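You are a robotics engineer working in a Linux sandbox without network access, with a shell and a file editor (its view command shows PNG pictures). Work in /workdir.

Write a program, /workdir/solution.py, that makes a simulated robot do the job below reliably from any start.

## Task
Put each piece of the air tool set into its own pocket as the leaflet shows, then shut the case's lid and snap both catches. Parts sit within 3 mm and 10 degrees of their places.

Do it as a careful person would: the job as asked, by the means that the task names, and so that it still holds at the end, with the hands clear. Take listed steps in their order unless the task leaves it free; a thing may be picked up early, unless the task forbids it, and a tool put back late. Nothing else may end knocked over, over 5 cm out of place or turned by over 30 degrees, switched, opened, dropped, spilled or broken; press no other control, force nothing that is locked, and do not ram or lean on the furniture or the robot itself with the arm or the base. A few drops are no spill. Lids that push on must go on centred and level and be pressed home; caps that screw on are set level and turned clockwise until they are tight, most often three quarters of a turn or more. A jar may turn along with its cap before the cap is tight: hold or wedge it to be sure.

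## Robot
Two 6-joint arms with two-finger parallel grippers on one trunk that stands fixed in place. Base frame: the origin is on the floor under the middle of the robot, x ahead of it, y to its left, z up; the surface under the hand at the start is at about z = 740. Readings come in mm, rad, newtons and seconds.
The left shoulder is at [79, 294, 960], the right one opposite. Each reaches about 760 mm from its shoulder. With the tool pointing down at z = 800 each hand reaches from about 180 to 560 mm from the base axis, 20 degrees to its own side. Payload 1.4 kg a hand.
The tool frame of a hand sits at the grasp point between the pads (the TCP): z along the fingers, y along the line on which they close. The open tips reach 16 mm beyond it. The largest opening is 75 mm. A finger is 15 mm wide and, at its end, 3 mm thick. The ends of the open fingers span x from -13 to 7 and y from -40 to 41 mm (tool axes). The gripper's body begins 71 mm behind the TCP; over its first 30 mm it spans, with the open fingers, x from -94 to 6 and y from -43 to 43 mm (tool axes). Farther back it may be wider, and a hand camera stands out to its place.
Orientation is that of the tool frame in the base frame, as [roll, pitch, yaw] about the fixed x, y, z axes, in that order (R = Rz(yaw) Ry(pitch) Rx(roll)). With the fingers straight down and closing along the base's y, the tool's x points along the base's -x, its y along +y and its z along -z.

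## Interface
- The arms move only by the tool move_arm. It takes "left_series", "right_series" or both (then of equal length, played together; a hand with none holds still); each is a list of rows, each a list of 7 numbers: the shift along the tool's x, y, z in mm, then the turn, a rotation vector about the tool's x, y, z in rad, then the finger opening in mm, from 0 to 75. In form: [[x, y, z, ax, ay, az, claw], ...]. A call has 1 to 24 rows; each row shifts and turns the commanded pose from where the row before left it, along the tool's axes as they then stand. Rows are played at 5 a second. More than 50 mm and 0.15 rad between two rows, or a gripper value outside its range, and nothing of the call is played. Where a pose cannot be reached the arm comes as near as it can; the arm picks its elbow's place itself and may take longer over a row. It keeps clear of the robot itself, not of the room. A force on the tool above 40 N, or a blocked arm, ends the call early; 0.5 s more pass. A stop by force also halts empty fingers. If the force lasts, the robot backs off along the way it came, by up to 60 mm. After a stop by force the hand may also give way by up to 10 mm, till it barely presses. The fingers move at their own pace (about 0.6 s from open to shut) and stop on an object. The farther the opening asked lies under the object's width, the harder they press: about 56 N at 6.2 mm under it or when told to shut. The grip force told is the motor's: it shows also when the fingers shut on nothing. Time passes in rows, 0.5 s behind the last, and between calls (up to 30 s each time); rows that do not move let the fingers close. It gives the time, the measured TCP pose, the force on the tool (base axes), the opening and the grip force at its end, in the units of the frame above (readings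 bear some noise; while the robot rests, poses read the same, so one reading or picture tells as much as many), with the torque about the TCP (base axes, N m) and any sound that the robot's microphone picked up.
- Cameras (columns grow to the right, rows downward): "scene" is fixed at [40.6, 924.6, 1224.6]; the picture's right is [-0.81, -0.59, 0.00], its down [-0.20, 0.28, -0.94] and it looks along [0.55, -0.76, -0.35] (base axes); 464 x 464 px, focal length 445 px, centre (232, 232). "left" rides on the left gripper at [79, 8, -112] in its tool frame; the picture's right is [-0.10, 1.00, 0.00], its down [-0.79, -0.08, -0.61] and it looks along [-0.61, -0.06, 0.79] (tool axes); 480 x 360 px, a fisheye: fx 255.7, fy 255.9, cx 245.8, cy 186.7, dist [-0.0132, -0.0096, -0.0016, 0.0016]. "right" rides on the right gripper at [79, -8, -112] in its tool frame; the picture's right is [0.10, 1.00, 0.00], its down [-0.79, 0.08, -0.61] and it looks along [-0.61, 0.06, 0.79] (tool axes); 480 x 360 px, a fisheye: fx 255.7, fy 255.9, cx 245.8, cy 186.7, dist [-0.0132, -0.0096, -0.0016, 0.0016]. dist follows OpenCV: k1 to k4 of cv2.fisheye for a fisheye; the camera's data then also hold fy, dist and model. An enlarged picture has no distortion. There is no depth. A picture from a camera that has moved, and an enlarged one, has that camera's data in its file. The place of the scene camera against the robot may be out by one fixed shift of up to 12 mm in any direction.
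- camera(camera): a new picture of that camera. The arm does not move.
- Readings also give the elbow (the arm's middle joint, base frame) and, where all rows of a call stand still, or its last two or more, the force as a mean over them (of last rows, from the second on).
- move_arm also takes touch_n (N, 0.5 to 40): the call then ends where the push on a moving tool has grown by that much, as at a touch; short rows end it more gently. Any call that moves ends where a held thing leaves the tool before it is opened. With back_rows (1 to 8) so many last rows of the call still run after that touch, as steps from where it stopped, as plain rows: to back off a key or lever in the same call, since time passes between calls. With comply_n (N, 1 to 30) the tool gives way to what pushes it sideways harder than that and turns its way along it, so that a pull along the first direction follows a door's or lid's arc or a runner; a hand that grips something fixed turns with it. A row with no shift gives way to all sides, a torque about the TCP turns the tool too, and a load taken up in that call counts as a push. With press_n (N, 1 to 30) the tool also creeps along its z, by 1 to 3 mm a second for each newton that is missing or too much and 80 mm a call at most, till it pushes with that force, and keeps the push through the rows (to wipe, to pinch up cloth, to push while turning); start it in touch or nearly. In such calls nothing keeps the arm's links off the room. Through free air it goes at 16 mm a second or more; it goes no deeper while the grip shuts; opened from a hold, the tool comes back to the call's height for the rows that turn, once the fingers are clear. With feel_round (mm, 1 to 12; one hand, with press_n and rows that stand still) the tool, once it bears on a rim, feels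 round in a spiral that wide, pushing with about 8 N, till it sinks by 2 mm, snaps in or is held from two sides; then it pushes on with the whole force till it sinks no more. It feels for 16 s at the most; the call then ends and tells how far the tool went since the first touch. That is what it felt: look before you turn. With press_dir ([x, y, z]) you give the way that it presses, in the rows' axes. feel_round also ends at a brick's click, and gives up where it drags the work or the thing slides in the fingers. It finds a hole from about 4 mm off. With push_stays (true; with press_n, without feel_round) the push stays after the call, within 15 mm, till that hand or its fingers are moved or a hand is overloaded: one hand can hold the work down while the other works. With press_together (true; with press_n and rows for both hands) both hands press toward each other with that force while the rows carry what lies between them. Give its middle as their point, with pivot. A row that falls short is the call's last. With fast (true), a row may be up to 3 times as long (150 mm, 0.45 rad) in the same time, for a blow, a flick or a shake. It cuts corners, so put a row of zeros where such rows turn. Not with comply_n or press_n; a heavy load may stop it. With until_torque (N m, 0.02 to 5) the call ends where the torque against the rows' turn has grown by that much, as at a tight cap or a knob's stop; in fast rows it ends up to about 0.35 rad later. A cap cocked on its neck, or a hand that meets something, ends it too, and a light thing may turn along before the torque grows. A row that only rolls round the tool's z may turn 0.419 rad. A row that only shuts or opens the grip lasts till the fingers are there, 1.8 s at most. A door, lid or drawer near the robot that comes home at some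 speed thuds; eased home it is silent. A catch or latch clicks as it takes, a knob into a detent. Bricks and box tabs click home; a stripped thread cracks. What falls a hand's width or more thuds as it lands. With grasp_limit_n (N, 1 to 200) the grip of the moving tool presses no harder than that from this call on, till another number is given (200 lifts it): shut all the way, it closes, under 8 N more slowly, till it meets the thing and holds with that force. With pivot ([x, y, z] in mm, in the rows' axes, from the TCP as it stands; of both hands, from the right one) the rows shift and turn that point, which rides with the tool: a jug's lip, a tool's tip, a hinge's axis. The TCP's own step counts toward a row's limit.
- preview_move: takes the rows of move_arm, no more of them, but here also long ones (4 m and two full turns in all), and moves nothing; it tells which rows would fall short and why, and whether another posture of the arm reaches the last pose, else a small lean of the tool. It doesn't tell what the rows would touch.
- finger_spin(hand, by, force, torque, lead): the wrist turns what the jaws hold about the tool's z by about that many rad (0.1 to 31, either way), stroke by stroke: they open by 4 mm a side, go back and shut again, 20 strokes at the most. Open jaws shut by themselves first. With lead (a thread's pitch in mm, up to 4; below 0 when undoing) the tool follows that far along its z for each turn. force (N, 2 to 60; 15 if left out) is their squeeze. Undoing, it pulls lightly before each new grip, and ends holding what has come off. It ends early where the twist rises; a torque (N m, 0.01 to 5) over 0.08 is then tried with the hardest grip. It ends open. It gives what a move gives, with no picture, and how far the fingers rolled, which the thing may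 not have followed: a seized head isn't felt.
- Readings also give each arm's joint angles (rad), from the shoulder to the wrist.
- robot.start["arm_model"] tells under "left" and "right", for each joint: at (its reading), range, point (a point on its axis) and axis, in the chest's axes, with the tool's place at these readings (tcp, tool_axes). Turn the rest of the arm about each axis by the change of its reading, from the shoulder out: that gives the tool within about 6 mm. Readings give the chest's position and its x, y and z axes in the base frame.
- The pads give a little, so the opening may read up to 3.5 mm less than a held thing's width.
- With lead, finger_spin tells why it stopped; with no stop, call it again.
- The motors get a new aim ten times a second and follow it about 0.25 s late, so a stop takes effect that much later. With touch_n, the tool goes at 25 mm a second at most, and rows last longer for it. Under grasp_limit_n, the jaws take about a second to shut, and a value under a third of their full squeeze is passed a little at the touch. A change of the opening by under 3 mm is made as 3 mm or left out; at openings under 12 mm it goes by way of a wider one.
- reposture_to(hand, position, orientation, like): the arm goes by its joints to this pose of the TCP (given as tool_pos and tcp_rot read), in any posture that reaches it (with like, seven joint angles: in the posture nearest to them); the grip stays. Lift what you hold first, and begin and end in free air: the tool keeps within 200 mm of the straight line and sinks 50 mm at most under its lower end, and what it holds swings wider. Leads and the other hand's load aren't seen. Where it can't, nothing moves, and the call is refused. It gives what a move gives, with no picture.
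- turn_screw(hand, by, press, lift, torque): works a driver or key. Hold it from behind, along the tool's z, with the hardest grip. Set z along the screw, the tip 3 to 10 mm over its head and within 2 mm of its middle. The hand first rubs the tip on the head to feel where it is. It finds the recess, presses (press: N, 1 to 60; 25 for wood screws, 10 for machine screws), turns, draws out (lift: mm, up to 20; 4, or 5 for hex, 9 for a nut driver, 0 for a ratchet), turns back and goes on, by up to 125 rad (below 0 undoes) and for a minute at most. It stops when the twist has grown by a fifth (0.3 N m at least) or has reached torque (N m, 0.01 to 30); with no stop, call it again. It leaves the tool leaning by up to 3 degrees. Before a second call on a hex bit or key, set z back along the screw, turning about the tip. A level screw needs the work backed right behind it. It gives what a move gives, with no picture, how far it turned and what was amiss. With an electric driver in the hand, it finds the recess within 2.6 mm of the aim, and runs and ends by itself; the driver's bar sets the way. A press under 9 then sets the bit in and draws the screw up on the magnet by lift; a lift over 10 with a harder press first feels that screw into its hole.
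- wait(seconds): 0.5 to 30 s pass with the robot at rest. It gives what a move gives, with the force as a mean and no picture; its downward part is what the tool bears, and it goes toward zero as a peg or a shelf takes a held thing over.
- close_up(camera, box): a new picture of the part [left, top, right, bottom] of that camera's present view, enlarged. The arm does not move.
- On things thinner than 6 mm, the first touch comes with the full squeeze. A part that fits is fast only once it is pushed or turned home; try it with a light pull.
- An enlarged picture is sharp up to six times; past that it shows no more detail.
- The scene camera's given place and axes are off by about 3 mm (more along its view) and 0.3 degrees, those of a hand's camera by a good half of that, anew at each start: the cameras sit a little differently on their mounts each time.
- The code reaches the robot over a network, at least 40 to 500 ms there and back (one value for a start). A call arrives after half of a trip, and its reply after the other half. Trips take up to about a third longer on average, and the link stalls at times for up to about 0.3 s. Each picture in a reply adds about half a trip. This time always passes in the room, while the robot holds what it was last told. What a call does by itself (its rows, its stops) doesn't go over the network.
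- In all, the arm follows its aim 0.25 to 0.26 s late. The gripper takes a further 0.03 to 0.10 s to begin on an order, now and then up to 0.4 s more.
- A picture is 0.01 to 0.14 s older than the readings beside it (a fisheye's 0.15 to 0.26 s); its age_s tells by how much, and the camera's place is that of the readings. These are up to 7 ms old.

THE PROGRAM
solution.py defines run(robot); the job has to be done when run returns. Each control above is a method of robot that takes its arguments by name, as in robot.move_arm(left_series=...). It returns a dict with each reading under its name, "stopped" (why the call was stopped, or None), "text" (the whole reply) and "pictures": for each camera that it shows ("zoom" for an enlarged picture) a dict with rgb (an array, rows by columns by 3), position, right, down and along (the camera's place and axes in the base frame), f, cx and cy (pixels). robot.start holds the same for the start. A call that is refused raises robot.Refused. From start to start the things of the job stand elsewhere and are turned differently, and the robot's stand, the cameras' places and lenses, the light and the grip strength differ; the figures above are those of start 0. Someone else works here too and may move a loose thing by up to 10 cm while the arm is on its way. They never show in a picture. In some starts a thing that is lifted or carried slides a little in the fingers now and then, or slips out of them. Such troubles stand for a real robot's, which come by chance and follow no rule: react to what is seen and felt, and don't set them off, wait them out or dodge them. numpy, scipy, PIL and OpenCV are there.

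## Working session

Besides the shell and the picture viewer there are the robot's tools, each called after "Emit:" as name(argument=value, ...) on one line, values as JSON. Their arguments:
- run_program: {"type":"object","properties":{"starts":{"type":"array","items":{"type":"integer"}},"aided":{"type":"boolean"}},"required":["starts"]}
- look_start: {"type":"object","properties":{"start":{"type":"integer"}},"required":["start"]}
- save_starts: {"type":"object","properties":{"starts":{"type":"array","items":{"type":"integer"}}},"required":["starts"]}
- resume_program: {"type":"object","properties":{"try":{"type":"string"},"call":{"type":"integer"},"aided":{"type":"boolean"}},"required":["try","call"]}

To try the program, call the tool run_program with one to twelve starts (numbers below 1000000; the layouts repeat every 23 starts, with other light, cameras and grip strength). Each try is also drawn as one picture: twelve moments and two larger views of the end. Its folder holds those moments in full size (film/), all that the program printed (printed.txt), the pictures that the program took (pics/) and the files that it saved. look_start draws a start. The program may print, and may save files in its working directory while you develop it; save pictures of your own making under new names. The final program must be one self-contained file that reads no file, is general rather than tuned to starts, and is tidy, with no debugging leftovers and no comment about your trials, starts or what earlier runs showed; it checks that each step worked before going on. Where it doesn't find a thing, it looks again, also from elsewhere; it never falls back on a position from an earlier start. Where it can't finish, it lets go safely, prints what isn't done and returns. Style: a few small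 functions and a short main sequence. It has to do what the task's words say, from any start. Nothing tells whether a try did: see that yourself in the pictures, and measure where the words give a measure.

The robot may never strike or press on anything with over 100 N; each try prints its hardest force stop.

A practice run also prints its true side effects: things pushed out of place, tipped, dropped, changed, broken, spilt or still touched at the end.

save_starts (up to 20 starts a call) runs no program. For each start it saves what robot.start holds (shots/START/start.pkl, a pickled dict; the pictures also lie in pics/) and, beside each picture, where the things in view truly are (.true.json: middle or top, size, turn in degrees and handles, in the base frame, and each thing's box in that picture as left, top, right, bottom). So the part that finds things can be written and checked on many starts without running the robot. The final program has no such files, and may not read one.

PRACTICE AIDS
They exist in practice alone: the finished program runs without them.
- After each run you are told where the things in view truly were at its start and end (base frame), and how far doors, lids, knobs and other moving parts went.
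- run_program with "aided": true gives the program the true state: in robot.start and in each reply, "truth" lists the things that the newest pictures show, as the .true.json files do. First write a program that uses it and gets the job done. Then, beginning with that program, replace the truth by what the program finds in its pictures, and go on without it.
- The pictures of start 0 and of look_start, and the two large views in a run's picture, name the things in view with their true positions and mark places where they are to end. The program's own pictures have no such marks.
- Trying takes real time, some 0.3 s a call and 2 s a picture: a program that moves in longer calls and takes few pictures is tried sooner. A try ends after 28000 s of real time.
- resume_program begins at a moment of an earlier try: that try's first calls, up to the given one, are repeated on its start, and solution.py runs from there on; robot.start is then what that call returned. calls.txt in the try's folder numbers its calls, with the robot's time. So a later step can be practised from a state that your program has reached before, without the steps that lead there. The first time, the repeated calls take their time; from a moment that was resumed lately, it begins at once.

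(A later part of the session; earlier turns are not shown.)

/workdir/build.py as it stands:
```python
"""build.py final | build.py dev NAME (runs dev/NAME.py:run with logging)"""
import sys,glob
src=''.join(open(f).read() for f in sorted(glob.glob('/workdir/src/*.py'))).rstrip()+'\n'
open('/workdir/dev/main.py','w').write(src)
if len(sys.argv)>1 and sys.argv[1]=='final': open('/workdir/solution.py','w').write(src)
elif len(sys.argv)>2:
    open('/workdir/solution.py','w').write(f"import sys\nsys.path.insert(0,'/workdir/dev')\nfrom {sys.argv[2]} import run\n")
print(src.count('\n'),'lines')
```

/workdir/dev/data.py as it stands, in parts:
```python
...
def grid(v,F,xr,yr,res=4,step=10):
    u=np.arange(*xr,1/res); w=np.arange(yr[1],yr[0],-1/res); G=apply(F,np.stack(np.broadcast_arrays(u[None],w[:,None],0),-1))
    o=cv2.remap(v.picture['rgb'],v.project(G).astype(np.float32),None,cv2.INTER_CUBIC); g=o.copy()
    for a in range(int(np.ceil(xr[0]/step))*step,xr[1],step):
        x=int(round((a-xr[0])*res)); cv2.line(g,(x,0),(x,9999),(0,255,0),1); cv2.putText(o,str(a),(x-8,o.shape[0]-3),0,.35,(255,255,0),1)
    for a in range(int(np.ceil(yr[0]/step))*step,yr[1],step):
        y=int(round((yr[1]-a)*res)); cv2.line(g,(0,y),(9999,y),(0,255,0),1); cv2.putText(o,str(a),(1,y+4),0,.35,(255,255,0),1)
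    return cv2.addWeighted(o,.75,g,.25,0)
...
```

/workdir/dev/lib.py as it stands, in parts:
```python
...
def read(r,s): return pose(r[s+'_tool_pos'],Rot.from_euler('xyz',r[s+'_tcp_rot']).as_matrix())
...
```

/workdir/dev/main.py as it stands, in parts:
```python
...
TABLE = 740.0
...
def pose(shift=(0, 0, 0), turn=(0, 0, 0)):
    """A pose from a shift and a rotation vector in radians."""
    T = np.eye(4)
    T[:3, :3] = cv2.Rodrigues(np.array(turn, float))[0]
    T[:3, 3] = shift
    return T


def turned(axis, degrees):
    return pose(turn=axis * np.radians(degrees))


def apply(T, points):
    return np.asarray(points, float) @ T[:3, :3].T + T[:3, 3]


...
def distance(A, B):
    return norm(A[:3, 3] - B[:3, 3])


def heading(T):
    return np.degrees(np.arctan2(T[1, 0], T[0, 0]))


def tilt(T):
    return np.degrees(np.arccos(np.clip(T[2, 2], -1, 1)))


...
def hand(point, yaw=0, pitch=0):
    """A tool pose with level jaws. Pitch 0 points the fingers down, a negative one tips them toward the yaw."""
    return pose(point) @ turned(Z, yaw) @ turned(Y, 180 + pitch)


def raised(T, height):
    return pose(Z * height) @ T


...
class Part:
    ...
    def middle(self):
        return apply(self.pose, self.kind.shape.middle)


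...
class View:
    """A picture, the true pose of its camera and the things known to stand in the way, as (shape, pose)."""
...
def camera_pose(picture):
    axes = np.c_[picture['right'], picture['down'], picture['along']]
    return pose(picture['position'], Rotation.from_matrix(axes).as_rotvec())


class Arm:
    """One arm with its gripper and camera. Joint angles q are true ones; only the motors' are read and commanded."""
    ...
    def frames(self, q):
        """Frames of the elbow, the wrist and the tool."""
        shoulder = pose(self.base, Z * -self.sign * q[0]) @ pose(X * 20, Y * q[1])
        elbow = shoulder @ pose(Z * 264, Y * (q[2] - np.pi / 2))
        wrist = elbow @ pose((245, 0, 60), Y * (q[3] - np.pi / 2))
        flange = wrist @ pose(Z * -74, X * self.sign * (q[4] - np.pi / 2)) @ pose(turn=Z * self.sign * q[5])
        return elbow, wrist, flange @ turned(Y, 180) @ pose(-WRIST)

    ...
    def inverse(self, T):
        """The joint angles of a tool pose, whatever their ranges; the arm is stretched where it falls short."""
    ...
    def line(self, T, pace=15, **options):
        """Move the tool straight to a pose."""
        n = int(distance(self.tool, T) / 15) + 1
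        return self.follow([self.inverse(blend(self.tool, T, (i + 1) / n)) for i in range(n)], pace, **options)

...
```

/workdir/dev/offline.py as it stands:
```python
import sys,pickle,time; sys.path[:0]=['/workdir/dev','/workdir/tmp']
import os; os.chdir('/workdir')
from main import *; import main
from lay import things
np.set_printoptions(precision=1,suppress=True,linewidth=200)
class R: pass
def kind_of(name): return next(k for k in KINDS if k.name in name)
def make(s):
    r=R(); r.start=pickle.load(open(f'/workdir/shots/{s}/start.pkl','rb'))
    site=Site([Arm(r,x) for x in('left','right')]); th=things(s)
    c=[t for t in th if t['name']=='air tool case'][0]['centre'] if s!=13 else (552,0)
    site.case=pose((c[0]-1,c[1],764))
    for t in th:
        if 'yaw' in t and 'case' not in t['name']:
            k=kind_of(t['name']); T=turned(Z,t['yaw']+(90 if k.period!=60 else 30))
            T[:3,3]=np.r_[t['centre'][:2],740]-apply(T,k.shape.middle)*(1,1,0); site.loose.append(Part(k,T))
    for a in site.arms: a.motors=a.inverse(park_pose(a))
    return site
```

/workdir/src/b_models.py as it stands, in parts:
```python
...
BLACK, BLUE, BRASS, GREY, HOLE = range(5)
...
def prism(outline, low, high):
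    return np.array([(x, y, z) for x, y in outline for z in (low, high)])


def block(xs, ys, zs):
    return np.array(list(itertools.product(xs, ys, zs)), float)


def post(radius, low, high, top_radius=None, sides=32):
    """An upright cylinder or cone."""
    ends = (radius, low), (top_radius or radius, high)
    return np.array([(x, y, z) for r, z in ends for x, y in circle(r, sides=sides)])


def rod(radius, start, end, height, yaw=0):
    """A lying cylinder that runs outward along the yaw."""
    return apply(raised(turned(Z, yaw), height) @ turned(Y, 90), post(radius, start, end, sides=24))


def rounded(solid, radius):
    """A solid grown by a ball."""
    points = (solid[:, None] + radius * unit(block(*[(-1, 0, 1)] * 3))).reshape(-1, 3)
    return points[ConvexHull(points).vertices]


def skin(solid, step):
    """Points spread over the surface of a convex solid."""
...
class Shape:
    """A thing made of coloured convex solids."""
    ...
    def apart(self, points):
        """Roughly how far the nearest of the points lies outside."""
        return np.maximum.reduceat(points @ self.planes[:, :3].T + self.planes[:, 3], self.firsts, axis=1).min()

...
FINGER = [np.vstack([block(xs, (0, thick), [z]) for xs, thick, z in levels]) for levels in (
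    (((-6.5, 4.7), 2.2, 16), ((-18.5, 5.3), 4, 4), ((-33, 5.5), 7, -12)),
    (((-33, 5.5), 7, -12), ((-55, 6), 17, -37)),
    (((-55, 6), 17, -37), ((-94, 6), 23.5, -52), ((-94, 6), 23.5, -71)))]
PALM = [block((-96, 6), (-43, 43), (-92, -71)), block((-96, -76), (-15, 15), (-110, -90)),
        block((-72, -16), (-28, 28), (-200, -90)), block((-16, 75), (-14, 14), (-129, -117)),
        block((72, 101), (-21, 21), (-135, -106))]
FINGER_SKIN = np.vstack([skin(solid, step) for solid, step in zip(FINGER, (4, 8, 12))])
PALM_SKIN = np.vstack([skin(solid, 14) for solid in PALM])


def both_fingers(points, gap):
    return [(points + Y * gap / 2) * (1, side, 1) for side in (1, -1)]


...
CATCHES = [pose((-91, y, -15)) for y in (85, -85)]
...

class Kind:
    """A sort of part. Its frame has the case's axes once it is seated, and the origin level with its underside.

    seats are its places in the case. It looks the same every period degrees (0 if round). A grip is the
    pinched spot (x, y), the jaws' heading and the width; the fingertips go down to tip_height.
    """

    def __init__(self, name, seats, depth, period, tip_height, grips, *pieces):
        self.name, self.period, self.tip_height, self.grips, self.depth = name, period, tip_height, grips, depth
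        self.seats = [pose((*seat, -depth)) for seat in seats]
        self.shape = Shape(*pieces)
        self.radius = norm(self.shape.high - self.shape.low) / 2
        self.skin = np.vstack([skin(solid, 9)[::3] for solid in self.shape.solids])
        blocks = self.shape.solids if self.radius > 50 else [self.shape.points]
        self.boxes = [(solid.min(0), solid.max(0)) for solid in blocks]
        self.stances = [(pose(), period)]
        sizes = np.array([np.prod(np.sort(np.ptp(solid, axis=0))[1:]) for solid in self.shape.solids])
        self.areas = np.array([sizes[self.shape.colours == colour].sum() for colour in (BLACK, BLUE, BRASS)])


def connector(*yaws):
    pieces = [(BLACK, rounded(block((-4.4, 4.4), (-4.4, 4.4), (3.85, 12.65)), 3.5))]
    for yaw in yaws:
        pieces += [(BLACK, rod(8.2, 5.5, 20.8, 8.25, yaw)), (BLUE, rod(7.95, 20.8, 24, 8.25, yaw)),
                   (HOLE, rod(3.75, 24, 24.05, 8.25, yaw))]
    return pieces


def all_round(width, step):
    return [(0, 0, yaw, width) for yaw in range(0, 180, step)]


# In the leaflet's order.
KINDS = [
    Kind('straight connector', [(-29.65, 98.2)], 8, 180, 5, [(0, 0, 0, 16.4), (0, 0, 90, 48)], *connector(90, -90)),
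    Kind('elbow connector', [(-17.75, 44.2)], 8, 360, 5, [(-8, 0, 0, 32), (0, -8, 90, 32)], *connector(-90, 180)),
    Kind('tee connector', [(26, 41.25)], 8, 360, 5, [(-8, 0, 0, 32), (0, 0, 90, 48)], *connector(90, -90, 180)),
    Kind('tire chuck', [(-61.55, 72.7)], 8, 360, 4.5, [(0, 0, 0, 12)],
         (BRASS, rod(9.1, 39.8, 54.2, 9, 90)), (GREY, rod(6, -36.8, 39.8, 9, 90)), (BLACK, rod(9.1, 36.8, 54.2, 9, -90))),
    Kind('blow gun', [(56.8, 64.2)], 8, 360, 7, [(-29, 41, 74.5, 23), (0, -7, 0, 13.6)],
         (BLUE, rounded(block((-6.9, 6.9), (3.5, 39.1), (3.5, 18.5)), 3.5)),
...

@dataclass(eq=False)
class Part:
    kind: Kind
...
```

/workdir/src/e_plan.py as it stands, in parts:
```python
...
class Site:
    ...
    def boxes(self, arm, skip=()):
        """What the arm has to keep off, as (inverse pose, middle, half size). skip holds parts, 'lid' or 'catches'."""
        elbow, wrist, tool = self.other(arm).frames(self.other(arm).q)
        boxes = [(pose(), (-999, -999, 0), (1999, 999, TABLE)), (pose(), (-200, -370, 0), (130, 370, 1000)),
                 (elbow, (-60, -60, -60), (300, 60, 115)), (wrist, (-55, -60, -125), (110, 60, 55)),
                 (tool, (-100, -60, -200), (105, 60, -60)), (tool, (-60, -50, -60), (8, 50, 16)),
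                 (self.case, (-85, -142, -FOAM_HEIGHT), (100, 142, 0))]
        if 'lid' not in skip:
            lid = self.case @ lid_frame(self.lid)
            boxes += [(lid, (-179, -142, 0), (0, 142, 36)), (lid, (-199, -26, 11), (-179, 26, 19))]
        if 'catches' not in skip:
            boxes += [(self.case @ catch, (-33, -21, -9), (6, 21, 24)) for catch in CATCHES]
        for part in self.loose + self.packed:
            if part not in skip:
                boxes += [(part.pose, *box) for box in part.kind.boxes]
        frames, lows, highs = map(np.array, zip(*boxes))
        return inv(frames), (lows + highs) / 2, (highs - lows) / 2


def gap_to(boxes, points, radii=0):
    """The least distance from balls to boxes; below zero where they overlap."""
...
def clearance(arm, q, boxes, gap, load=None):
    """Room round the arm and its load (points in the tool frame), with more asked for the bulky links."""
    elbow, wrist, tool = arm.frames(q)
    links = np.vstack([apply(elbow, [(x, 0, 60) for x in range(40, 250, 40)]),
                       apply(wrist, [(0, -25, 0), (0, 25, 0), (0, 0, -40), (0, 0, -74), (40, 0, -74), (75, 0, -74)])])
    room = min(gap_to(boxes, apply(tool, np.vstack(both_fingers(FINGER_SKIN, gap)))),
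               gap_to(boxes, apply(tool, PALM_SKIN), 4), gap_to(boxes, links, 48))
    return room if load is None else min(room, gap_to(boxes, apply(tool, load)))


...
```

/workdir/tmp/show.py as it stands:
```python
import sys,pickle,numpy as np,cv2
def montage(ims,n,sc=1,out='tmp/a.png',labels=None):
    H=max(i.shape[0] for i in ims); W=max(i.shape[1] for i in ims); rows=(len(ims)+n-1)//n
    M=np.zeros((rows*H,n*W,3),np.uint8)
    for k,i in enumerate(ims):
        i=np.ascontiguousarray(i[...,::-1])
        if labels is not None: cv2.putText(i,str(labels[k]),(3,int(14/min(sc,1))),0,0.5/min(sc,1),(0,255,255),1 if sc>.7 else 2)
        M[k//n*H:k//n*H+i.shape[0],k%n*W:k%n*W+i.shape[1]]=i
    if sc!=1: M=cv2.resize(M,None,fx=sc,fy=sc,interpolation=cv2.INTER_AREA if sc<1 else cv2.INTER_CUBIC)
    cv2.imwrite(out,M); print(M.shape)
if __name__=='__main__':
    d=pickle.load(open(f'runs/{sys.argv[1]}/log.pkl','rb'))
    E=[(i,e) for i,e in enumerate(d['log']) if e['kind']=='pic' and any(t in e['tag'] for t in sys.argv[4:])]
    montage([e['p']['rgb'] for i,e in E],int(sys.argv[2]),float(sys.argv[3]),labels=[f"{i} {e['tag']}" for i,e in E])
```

View /workdir/tmp/a.png

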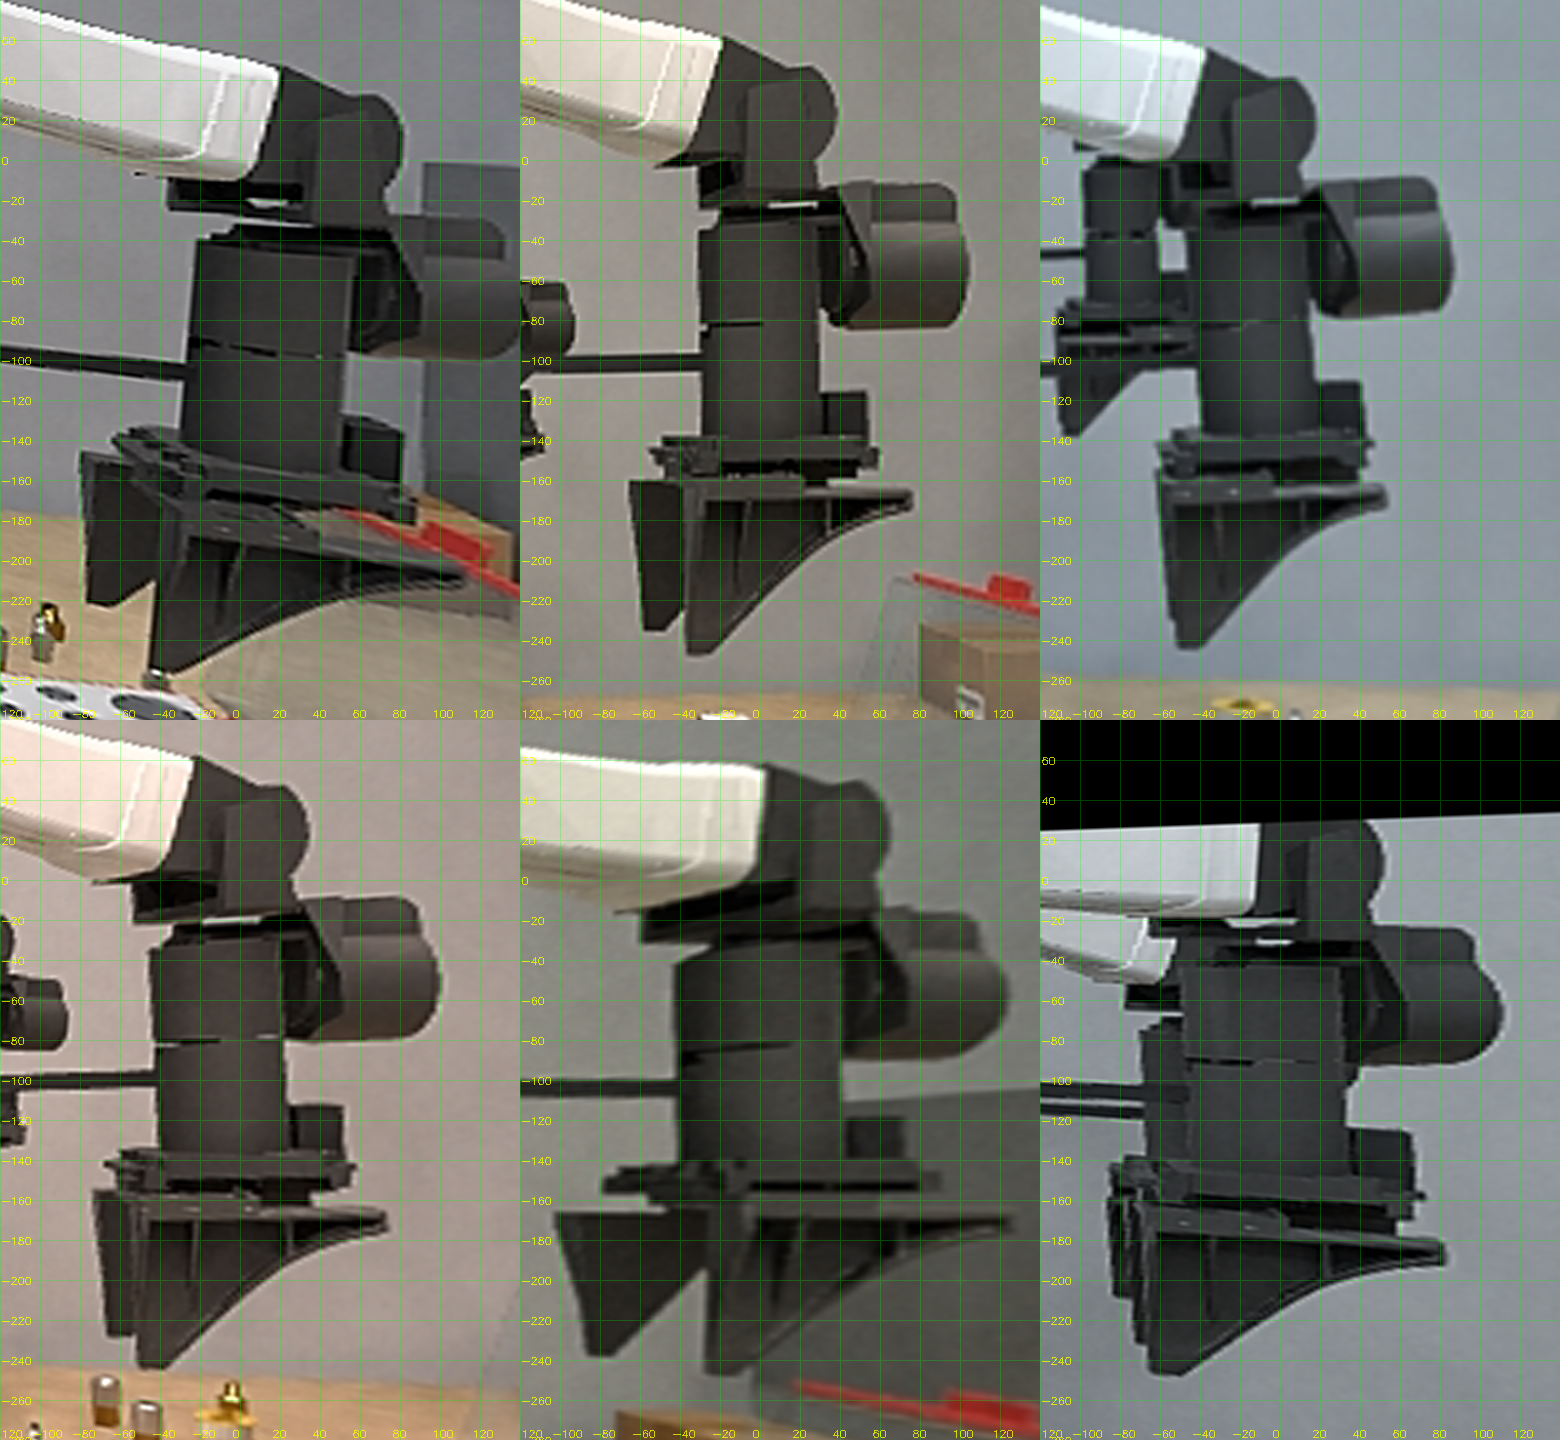

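```bash
cd /workdir; python3 - <<'E'
import re
p='src/b_models.py'; s=open(p).read()
s=s.replace("""PALM_SKIN = np.vstack([skin(solid, 14) for solid in PALM])
""","""PALM_SKIN = np.vstack([skin(solid, 14) for solid in PALM])
WRIST_SKIN = np.vstack([skin(solid, 25) for solid in (rod(31, 0, 93, -74), block((-40, 32), (-36, 36), (-45, 32)))])
""")
a=s.index('class Kind:'); b=s.index('@dataclass(eq=False)\nclass Part')
new='''class Kind:
    """A sort of part. Its frame has the case's axes once it is seated, and the origin level with its underside.

    seats are its places in the case, depth below the foam's top. It looks the same every period degrees (0 if round).
    """

    def __init__(self, name, seats, depth, period, grips, *pieces):
        self.name, self.period, self.grips, self.depth = name, period, grips, depth
        self.seats = [pose((*seat, -depth)) for seat in seats]
        self.shape = Shape(*pieces)
        self.radius = norm(self.shape.high - self.shape.low) / 2
        self.skin = np.vstack([skin(solid, 9)[::3] for solid in self.shape.solids])
        blocks = self.shape.solids if self.radius > 50 else [self.shape.points]
        self.boxes = [(solid.min(0), solid.max(0)) for solid in blocks]
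        self.stances = [(pose(), period)]
        sizes = np.array([np.prod(np.sort(np.ptp(solid, axis=0))[1:]) for solid in self.shape.solids])
        self.areas = np.array([sizes[self.shape.colours == colour].sum() for colour in (BLACK, BLUE, BRASS)])


def flats(spot, angles, width, cost=0, spare=13):
    """Grips across parallel sides, each as (frame, width, opening, cost).

    The frame lies between the fingertips with x along the closing line. Skewed ones serve where no other does.
    """
    return [(pose(spot) @ turned(Z, angle + skew), width, width + spare, cost + abs(skew) * 0.5)
            for angle in angles for skew in ((0, -11, 11, -22, 22) if width < 25 else (0,))]


def all_round(height, width, cost=0):
    return [(pose(Z * height) @ turned(Z, angle), width, width + 13, cost) for angle in range(0, 180, 10)]


def connector(*yaws):
    pieces = [(BLACK, rounded(block((-4.4, 4.4), (-4.4, 4.4), (3.85, 12.65)), 3.5))]
    for yaw in yaws:
        pieces += [(BLACK, rod(8.2, 5.5, 20.8, 8.25, yaw)), (BLUE, rod(7.95, 20.8, 24, 8.25, yaw)),
                   (HOLE, rod(3.75, 24, 24.05, 8.25, yaw))]
    return pieces


# In the leaflet's order.
KINDS = [
    Kind('straight connector', [(-29.65, 98.2)], 5, 180,
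         flats((0, 0, 5), [0], 16.4) + flats((0, 0, 5), [90], 48)
         + flats((0, 13, 5), [0], 16.4, 3) + flats((0, -13, 5), [0], 16.4, 3), *connector(90, -90)),
    Kind('elbow connector', [(-17.75, 44.2)], 5, 360,
         flats((-8, 0, 5), [0], 32) + flats((0, -8, 5), [90], 32)
         + flats((0, -19, 5), [0], 16.4, 3) + flats((-19, 0, 5), [90], 16.4, 3), *connector(-90, 180)),
    Kind('tee connector', [(26, 41.25)], 5, 360,
         flats((-8, 0, 5), [0], 32) + flats((0, 0, 5), [90], 48) + flats((-19, 0, 5), [90], 16.4, 3)
         + flats((0, -19, 5), [0], 16.4, 3) + flats((0, 19, 5), [0], 16.4, 3), *connector(90, -90, 180)),
    Kind('tire chuck', [(-61.55, 72.7)], 5, 360,
         flats((0, 0, 5), [0], 12) + flats((0, 18, 5), [0], 12, 3) + flats((0, -18, 5), [0], 12, 3),
         (BRASS, rod(9.1, 39.8, 54.2, 9, 90)), (GREY, rod(6, -36.8, 39.8, 9, 90)),
         (BLACK, rod(9.1, 36.8, 54.2, 9, -90))),
    Kind('blow gun', [(56.8, 64.2)], 5, 360,
         flats((-29, 41.7, 8), [75.7], 21.7, spare=9) + flats((0, -7, 7), [0], 13.6, 1),
         (BLUE, rounded(block((-6.9, 6.9), (3.5, 39.1), (3.5, 18.5)), 3.5)),
         (BLUE, rounded(prism([(-59.3, 42.1), (-59.3, 56.4), (0, 26), (0, 42.2)], 3.5, 18.5), 3.5)),
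         (BLACK, prism([(-49.3, 17), (-48.3, 21.6), (-10.5, 5.1), (-10.5, 13.6)], 4.1, 17.9)),
         (GREY, rod(6.8, 0, 10.1, 11, -90)), (GREY, rod(3.9, 10.1, 50.3, 11, -90)),
         (GREY, np.vstack([rod(5.35, 50.3, 58.3, 11, -90), rod(2.8, 58.3, 61.8, 11, -90)]))),
    Kind('steel nipple', [(-24.6, -32.8), (-62.5, -32.8), (-43.6, -1.8)], 8, 60,
         flats((0, 0, 11), [30, 90, 150], 16.4) + all_round(28, 10.7, 5),
         (GREY, post(7.15, 0, 11.1)), (GREY, post(9.5, 11.1, 20.7, sides=6)), (GREY, post(6, 20.7, 26.6)),
         (GREY, post(4, 26.6, 41)), (GREY, np.vstack([post(5.35, 33.1, 34.5), post(4, 31.3, 36.3)])),
         (BLACK, post(2.3, 41, 41.05))),
    Kind('tape roll', [(45.8, -101.8)], 5, 0, all_round(7, 48) + all_round(11, 48, 3),
         (BRASS, post(24, 0, 1.3)), (GREY, post(22, 1.3, 16.7)), (BRASS, post(24, 16.7, 18)),
         (HOLE, post(12.4, 18, 18.05))),
    Kind('dial gauge', [(45.9, -37.8)], 8, 360, all_round(11, 50) + all_round(16, 50, 3),
         (BLACK, np.vstack([post(25, 1, 22.8), post(24.1, 0, 24)])), (GREY, post(21.85, 24, 24.05)),
         (BRASS, block((-36, -24.5), (-5.75, 5.75), (3.5, 15))), (BRASS, rod(4.9, 36, 46.3, 9.2, 180))),
    Kind('hex reducer', [(-11.7, -71.85), (-58.5, -71.85)], 8, 60,
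         flats((0, 0, 7), [30, 90, 150], 20.6) + all_round(20, 13.2, 2),
         (BRASS, np.vstack([post(11.95, 0.9, 15.6, sides=6), post(10.75, 0, 16.8, sides=6)])),
         (BRASS, post(6.6, 15.6, 30)), (BLACK, post(3.85, 30, 30.05))),
    Kind('quick coupler', [(-11.7, -111.9), (-58.5, -111.9)], 12, 0, all_round(22, 25.4) + all_round(31, 25.4, 3),
         (BRASS, post(11.35, 0, 20)), (GREY, np.vstack([post(12.7, 20, 40), post(10.5, 43, 44)])),
         (HOLE, post(5.9, 44, 44.05)))]


'''
s=s[:a]+new+s[b:]
open(p,'w').write(s)
p='src/e_plan.py'; s=open(p).read()
a=s.index('    links = np.vstack([apply(elbow'); b=s.index('    return room if load is None')
s=s[:a]+'''    forearm = apply(elbow, [(x, 0, 60 - x / 5) for x in range(40, 250, 40)])
    room = min(gap_to(boxes, apply(tool, np.vstack(both_fingers(FINGER_SKIN, gap)))), gap_to(boxes, forearm, 50),
               gap_to(boxes, apply(tool, PALM_SKIN), 3), gap_to(boxes, apply(wrist, WRIST_SKIN), 6))
'''+s[b:]
s=s.replace("""            boxes += [(self.case @ catch, (-33, -21, -9), (6, 21, 24)) for catch in CATCHES]
""","""            boxes += [(self.case @ catch, *box) for catch in CATCHES
                      for box in (((-33, -16, 0), (0, 16, 24)), ((-6, -21, -9), (6, 21, 6)))]
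""")
open(p,'w').write(s)
E
cat > tmp/t.py <<'E'
import sys; sys.path[:0]=['dev']
from offline import *
from data import grid
from show import montage
ims=[]
for s in (2,5,9):
    r=R(); r.start=pickle.load(open(f'/workdir/shots/{s}/start.pkl','rb')); p=r.start['pictures']['scene']; v=View(p,camera_pose(p))
    a=Arm(r,'left' if p['position'][1]>0 else 'right'); e,w,t=a.frames(a.q)
    F=e@turned(X,90); 
    ims.append(grid(v,F,(-80,320),(-100,140),2,20))
montage(ims,2,1)
E
python3 tmp/t.py
```

```text
(960, 1600, 3)
```

View /workdir/tmp/a.png

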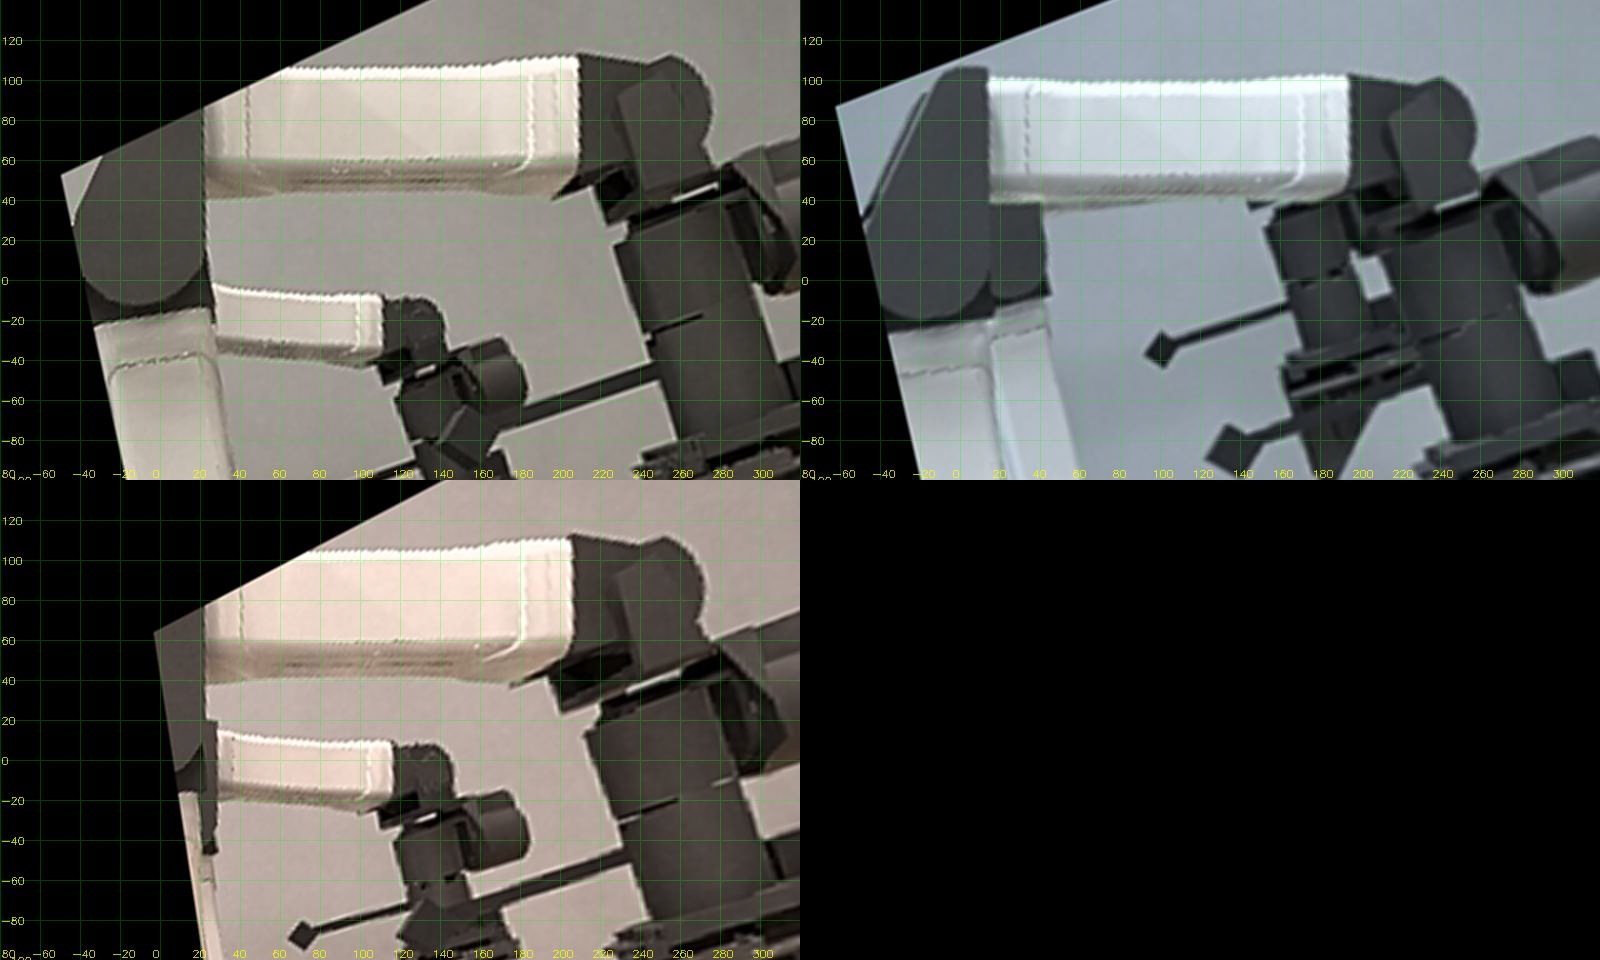

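```bash
cd /workdir; python3 - <<'E'
p='src/b_models.py'; s=open(p).read()
s=s.replace("""        block((72, 101), (-21, 21), (-135, -106))]""","""        apply(pose((79, 0, -112)) @ turned(Y, -37.7), block((-11, 11), (-21, 21), (-22, 0)))]""")
open(p,'w').write(s)
p='src/e_plan.py'; s=open(p).read()
s=s.replace("(x, 0, 60 - x / 5)","(x, 0, 60)").replace("gap_to(boxes, forearm, 50)","gap_to(boxes, forearm, 48)")
open(p,'w').write(s)
E
cat > src/g_grasp.py <<'E'

# ---------------------------------------------------------------- planning a grasp

PINCH = np.array([-2.5, 0, 11])     # the spot between the fingertips that a part is held by, in the tool frame
PITCH_COSTS = {0: 0, -15: 0.3, -28: 1, 15: 1.2, -37: 2, -44: 3, 25: 3, -50: 4, -55: 6, -60: 8, -65: 11}
EASY = 9                            # the highest cost of a transfer that is fine enough for a pocket


@dataclass(eq=False)
class Grasp:
    arm: Arm
    hold: np.ndarray    # the tool's pose in the part's frame
    width: float
    opening: float
    lift: float         # how far above it the fingertips are well clear of the part


def strain(arm, T):
    """How awkward it is for an arm to go down to a pose; infinite where it cannot."""
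    q = arm.inverse(T)
    room = arm.room(q)
    if room > 0.03:
        room = min(room, arm.room(arm.inverse(raised(T, 40))))
    if room <= 0.03:
        return np.inf
    return 0.15 / room + 4 * max(0.9 - q[2], 0) + 0.3 * (abs(q[5]) + abs(q[4] - np.pi / 2))


def grasps(arms, part):
    """The (cost, grasp) within reach for a part where it lies, the easiest first."""
    heights, options = apply(part.pose, part.kind.shape.points)[:, 2], []
    for (frame, width, opening, cost), (pitch, extra) in itertools.product(part.kind.grips, PITCH_COSTS.items()):
        jaws = part.pose @ frame
        for flip in (90, -90) if abs(jaws[2, 0]) < 0.5 else ():
            T = hand(jaws[:3, 3], heading(jaws) + flip, pitch) @ pose(-PINCH)
            tips = max(jaws[2, 3], heights.min() + 3)
            T = raised(T, tips - apply(T, FINGER[0])[:, 2].min())
            options += [(cost + extra + 6 * abs(jaws[2, 0]) + strain(arm, T),
                         Grasp(arm, inv(part.pose) @ T, width, opening, heights.max() - tips + 22)) for arm in arms]
    return sorted((option for option in options if option[0] < np.inf), key=lambda option: option[0])


def can_lower(site, part, grasp, place, margin):
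    """Whether the hand is clear of everything on its way down to the part at a place."""
    arm, T, boxes = grasp.arm, place @ grasp.hold, site.boxes(grasp.arm, (part,))
    return all(clearance(arm, arm.inverse(raised(T, up)), boxes, grasp.opening) > need
               for up, need in ((0, margin), (12, margin + 2), (grasp.lift, margin + 6)))


def can_take(site, part, grasp):
    fingers = apply(grasp.hold, np.vstack(both_fingers(FINGER_SKIN, grasp.opening)))
    return part.kind.shape.apart(fingers) > 2 and can_lower(site, part, grasp, part.pose, 2)


def best_place(site, part, grasp, places, limit=np.inf, suits=lambda place: True):
    """The easiest (cost, place) under the limit at which a grasp can put a part down, or None."""
    options = [(extra + 1.5 * strain(grasp.arm, place @ grasp.hold), place) for extra, place in places]
    options = sorted((option for option in options if option[0] < limit), key=lambda option: option[0])
    return next((o for o in options if can_lower(site, part, grasp, o[1], 0.5) and suits(o[1])), None)


def best_transfer(site, part, arms, choose, limit=np.inf):
    """The easiest grasp for which choose(grasp, limit) finds a place, or None."""
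    best = None
    for cost, grasp in grasps(arms, part):
        option = cost + 0.5 < limit and can_take(site, part, grasp) and choose(grasp, limit - cost)
        if option:
            best, limit = grasp, cost + option[0] - 0.5
    return best


def pocket_places(site, part, grasp):
    """The poses of a part as deep in a free pocket of its kind as the fingers can take it."""
    kind = part.kind
    seat = next(s for s in kind.seats if not any(p.kind is kind and distance(p.seat, s) < 9 for p in site.packed))
    tips = apply(grasp.hold, FINGER[0])[:, 2].min()
    seat = raised(site.case @ seat, max(kind.depth + 1 - tips, 0))
    return [(0, seat @ turned(Z, yaw)) for yaw in np.arange(0, 360, kind.period or 20)]


def plan_packing(site, part, arms, limit=EASY):
    """A grasp that takes a part straight to its pocket, or None."""
    return best_transfer(site, part, arms, limit=limit, choose=lambda grasp, limit: best_place(
        site, part, grasp, pocket_places(site, part, grasp), limit))


def table_places(site, part, arm):
    """The poses of a part on free spots of the table near an arm."""
    boxes = tuple(column[1:] for column in site.boxes(arm, (part,)))
    spots = [np.array([x, y * arm.sign, TABLE]) for x in range(290, 500, 50) for y in range(30, 520, 60)]
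    rooms = [gap_to(boxes, spot[None] + Z * 10, part.kind.radius) for spot in spots]
    costs = [norm(spot - part.middle) / 200 + 40 / room if room > 20 else np.inf for spot, room in zip(spots, rooms)]
    return [(costs[i], pose(spots[i]) @ turned(Z, yaw) @ pose(part.kind.shape.middle * (-1, -1, 0)))
            for i in np.argsort(costs)[:8] if costs[i] < np.inf for yaw in range(0, 360, 30)]
E
cat > tmp/t.py <<'E'
import sys; sys.path[:0]=['dev']
from offline import *
def pickable(site,part):
    for c,g in grasps(site.arms,part):
        if can_take(site,part,g): return f'{c:.0f}{g.arm.side[0]}{round(tilt(part.pose@g.hold))-180}'
    return '-'
for s in map(int,sys.argv[1:]):
    site=make(s); out=[]; t=time.time()
    for kind in KINDS:
        for seat in kind.seats:
            site.lid=108
            ps=[p for p in site.loose if p.kind is kind]
            p=next((p for p in ps if plan_packing(site,p,site.arms)),None)
            if not p:
                p=ps[0]; res=[pickable(site,p)]
                if res[0]=='-':
                    for site.lid in (70,15,0): res.append(pickable(site,p))
                out.append(f"{kind.name[:5]}{(p.middle-site.case[:3,3])[:2].round().astype(int).tolist()}:{'/'.join(res)}")
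            site.loose.remove(p); p.seat=seat; p.pose=site.case@seat; site.packed.append(p)
    print(s,round(time.time()-t),site.case[:2,3],*out,flush=True)
E
python3 build.py; (python3 tmp/t.py $(seq 0 11) > tmp/o1 & python3 tmp/t.py $(seq 12 22) > tmp/o2; wait); cat tmp/o1 tmp/o2
```

```text
1134 lines
0 6 [451. -50.]
1 11 [501.  50.] tee c[151, 444]:3l-37 blow [151, 285]:3l-37 dial [162, -60]:-/-/-/12r-50
2 12 [451.  50.] blow [152, 411]:2l-37 steel[260, -19]:-/-/14l-60/13l-55
3 11 [451.   0.] blow [136, 433]:1l-15 steel[163, -84]:-/12r-55/4r-44/2r-28
4 8 [500. -50.] blow [60, 278]:1l-15 steel[267, -295]:15r-60
5 10 [451.   0.] elbow[-45, 306]:0l0 blow [196, 233]:8l-37 dial [176, -111]:-/-/2r-37/2r-37
6 8 [401.  50.] hex r[211, -158]:10r-55
7 7 [401.  50.]
8 7 [451.  50.]
9 9 [501.   0.] blow [89, 301]:2l-15 hex r[231, -97]:-/12r-60/11r-55/11r-55
10 7 [450. -50.] blow [188, 196]:7l-55
11 13 [451. 100.] tee c[127, 461]:1l-28 blow [69, 227]:1l-15 tape [181, -71]:-/-/4r-44/4r-44
12 10 [450. -50.] strai[231, 93]:-/16l-50/10l-50/10l-50 elbow[176, 178]:-/3l-37/3l-37/3l-37 dial [292, -72]:-/-/7r-55/7r-55
13 8 [551.   0.] blow [149, 273]:5l-44 steel[167, -228]:9r-44
14 12 [451.  50.] blow [128, 264]:1l-28 steel[336, -314]:17r-60 dial [188, -134]:-/3r-37/3r-37/3r-37
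15 7 [451.  50.] dial [157, -174]:4r-44
16 9 [401. -50.] elbow[149, -48]:-/17r-28/2r-15/1r-28 tee c[233, 315]:1l-28
17 10 [401.   0.] blow [131, 232]:2l-15 tape [200, -117]:-/1r-28/1r-28/1r-28
18 9 [501. -50.] blow [139, 248]:2l-28 hex r[191, -153]:-/5r-50/5r-50/5r-50
19 8 [551.   0.] dial [176, -107]:-/-/-/-
20 10 [451. -50.] quick[198, 32]:-/-/8l-55/6r-50
21 10 [ 500. -100.] strai[190, 182]:24l-55 blow [127, 419]:2l-28 hex r[169, -99]:-/-/5r-37/4r-37
22 13 [501. 100.] blow [162, 215]:5l-50 tape [163, -125]:-/-/-/4r-44 dial [0, -412]:0r0
```

```bash
cd /workdir; cat > tmp/t.py <<'E'
import sys; sys.path[:0]=['dev']
from offline import *
def detail(site,part,g):
    T=part.pose@g.hold; b=site.boxes(g.arm,(part,)); q=g.arm.inverse(T); e,w,t=g.arm.frames(q)
    F=apply(T,np.vstack(both_fingers(FINGER_SKIN,g.opening))); P=apply(T,PALM_SKIN)
    own=part.kind.shape.apart(apply(inv(part.pose),F))
    f=[gap_to(tuple(x[i:i+1] for x in b),F) for i in range(len(b[0]))]; p=[gap_to(tuple(x[i:i+1] for x in b),P,3) for i in range(len(b[0]))]
    return min(own,min(f),min(p)),f'{g.arm.side} yaw {heading(T@turned(Z,180)):.0f} pitch {tilt(T)-180:.0f} tip {F[:,2].min()-740:.0f} q2 {q[2]:.2f} own {own:.1f} fing {min(f):.1f}#{np.argmin(f)} palm {min(p):.1f}#{np.argmin(p)}'
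for s,k,lid in((19,7,0),(1,7,0),(1,7,10),(22,6,0),(22,6,10),(2,5,0),(14,5,108),(4,5,108),(12,0,0),(21,0,0)):
    site=make(s); site.lid=lid; part=max((p for p in site.loose if p.kind is KINDS[k]),key=lambda p:p.middle[0])
    r=sorted((detail(site,part,g)+(round(c),) for c,g in grasps(site.arms,part)),reverse=True)
    print(s,part.kind.name,lid,len(r)); [print('   ',x[1],x[2]) for x in r[:4]]
E
python3 tmp/t.py
```

```text
19 dial gauge 0 36
    right yaw 31 pitch -55 tip 16 q2 0.67 own 6.6 fing 1.2#7 palm 2.1#7 11
    right yaw 31 pitch -55 tip 11 q2 0.67 own 6.6 fing -0.2#7 palm -1.4#7 8
    right yaw 41 pitch -60 tip 16 q2 0.73 own 6.5 fing -3.3#7 palm -2.5#7 12
    right yaw 31 pitch -60 tip 16 q2 0.88 own 6.6 fing -2.7#7 palm -4.2#7 12
1 dial gauge 0 117
    right yaw 52 pitch -50 tip 16 q2 0.52 own 6.6 fing 2.0#7 palm 8.2#7 12
    right yaw 52 pitch -50 tip 11 q2 0.52 own 6.6 fing 1.9#7 palm 3.4#7 8
    right yaw 52 pitch -55 tip 16 q2 0.80 own 6.6 fing 0.3#7 palm 1.8#7 10
    right yaw 62 pitch -60 tip 16 q2 0.72 own 6.6 fing -2.9#7 palm -2.9#23 13
1 dial gauge 10 117
    right yaw 52 pitch -50 tip 16 q2 0.52 own 6.6 fing -1.5#7 palm 7.6#7 12
    right yaw 52 pitch -50 tip 11 q2 0.52 own 6.6 fing -3.2#7 palm 2.7#7 8
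    right yaw 52 pitch -55 tip 16 q2 0.80 own 6.6 fing -4.9#7 palm 1.2#7 10
    right yaw 42 pitch -50 tip 16 q2 0.74 own 6.5 fing -1.5#7 palm -5.0#7 8
22 tape roll 0 137
    right yaw 21 pitch -44 tip 7 q2 0.76 own 6.5 fing 3.1#7 palm 5.7#7 4
    right yaw 21 pitch -44 tip 11 q2 0.75 own 6.5 fing 3.1#7 palm 9.7#7 7
    right yaw 21 pitch -50 tip 11 q2 1.01 own 6.5 fing -0.5#7 palm 2.9#7 7
    right yaw 41 pitch -44 tip 11 q2 0.66 own 6.5 fing -1.0#7 palm 9.7#7 8
22 tape roll 10 137
    right yaw 21 pitch -44 tip 11 q2 0.75 own 6.5 fing -1.0#7 palm 8.0#7 7
    right yaw 31 pitch -44 tip 11 q2 0.74 own 6.5 fing -1.8#7 palm 7.7#7 7
    right yaw 41 pitch -44 tip 11 q2 0.66 own 6.5 fing -2.2#7 palm 7.8#7 8
    right yaw 21 pitch -44 tip 7 q2 0.76 own 6.5 fing -2.3#7 palm 4.1#7 4
2 steel nipple 0 39
    left yaw -44 pitch -60 tip 28 q2 0.73 own 5.9 fing 28.0#0 palm 10.8#0 14
    left yaw -34 pitch -60 tip 28 q2 0.86 own 5.8 fing 28.0#0 palm 6.3#6 14
    left yaw -34 pitch -55 tip 28 q2 0.64 own 5.8 fing 28.0#0 palm 6.4#6 13
    left yaw -42 pitch -55 tip 11 q2 0.47 own 4.7 fing 11.0#0 palm 8.5#0 23
14 steel nipple 108 10
    right yaw 9 pitch -60 tip 28 q2 0.48 own 5.8 fing 28.0#0 palm 10.8#0 17
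    right yaw -1 pitch -60 tip 28 q2 0.50 own 5.8 fing 28.0#0 palm 10.8#0 17
    right yaw 9 pitch -65 tip 28 q2 0.74 own 5.9 fing 28.0#0 palm -3.8#0 17
    right yaw 19 pitch -65 tip 28 q2 0.62 own 5.9 fing 28.0#0 palm -3.8#0 18
4 steel nipple 108 28
    right yaw -24 pitch -60 tip 28 q2 0.68 own 5.8 fing 28.0#0 palm 10.8#0 15
    right yaw -14 pitch -55 tip 28 q2 0.57 own 5.8 fing 28.0#0 palm 1.8#19 14
    right yaw 6 pitch -55 tip 28 q2 0.58 own 5.9 fing 28.0#0 palm 1.5#19 14
    right yaw -4 pitch -55 tip 28 q2 0.63 own 5.9 fing 28.0#0 palm 1.5#19 13
12 straight connector 0 71
    left yaw -33 pitch -50 tip 5 q2 1.03 own 5.2 fing 5.0#0 palm 14.9#7 13
    left yaw -33 pitch -44 tip 5 q2 0.79 own 5.3 fing 5.0#0 palm 12.9#7 12
    left yaw -33 pitch -44 tip 5 q2 0.56 own 5.3 fing 5.0#0 palm 9.6#7 12
    left yaw -33 pitch -50 tip 5 q2 0.89 own 4.9 fing 5.0#0 palm 10.3#7 10
21 straight connector 0 11
    left yaw -62 pitch -55 tip 5 q2 0.51 own 3.5 fing 5.0#0 palm 2.5#0 24
    left yaw 6 pitch -50 tip 5 q2 0.79 own 6.4 fing 5.0#0 palm -1.6#6 5
    left yaw 6 pitch -55 tip 5 q2 0.97 own 6.4 fing 5.0#0 palm -1.7#7 7
    left yaw 6 pitch -60 tip 5 q2 1.10 own 6.4 fing 5.0#0 palm -12.2#0 8
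```

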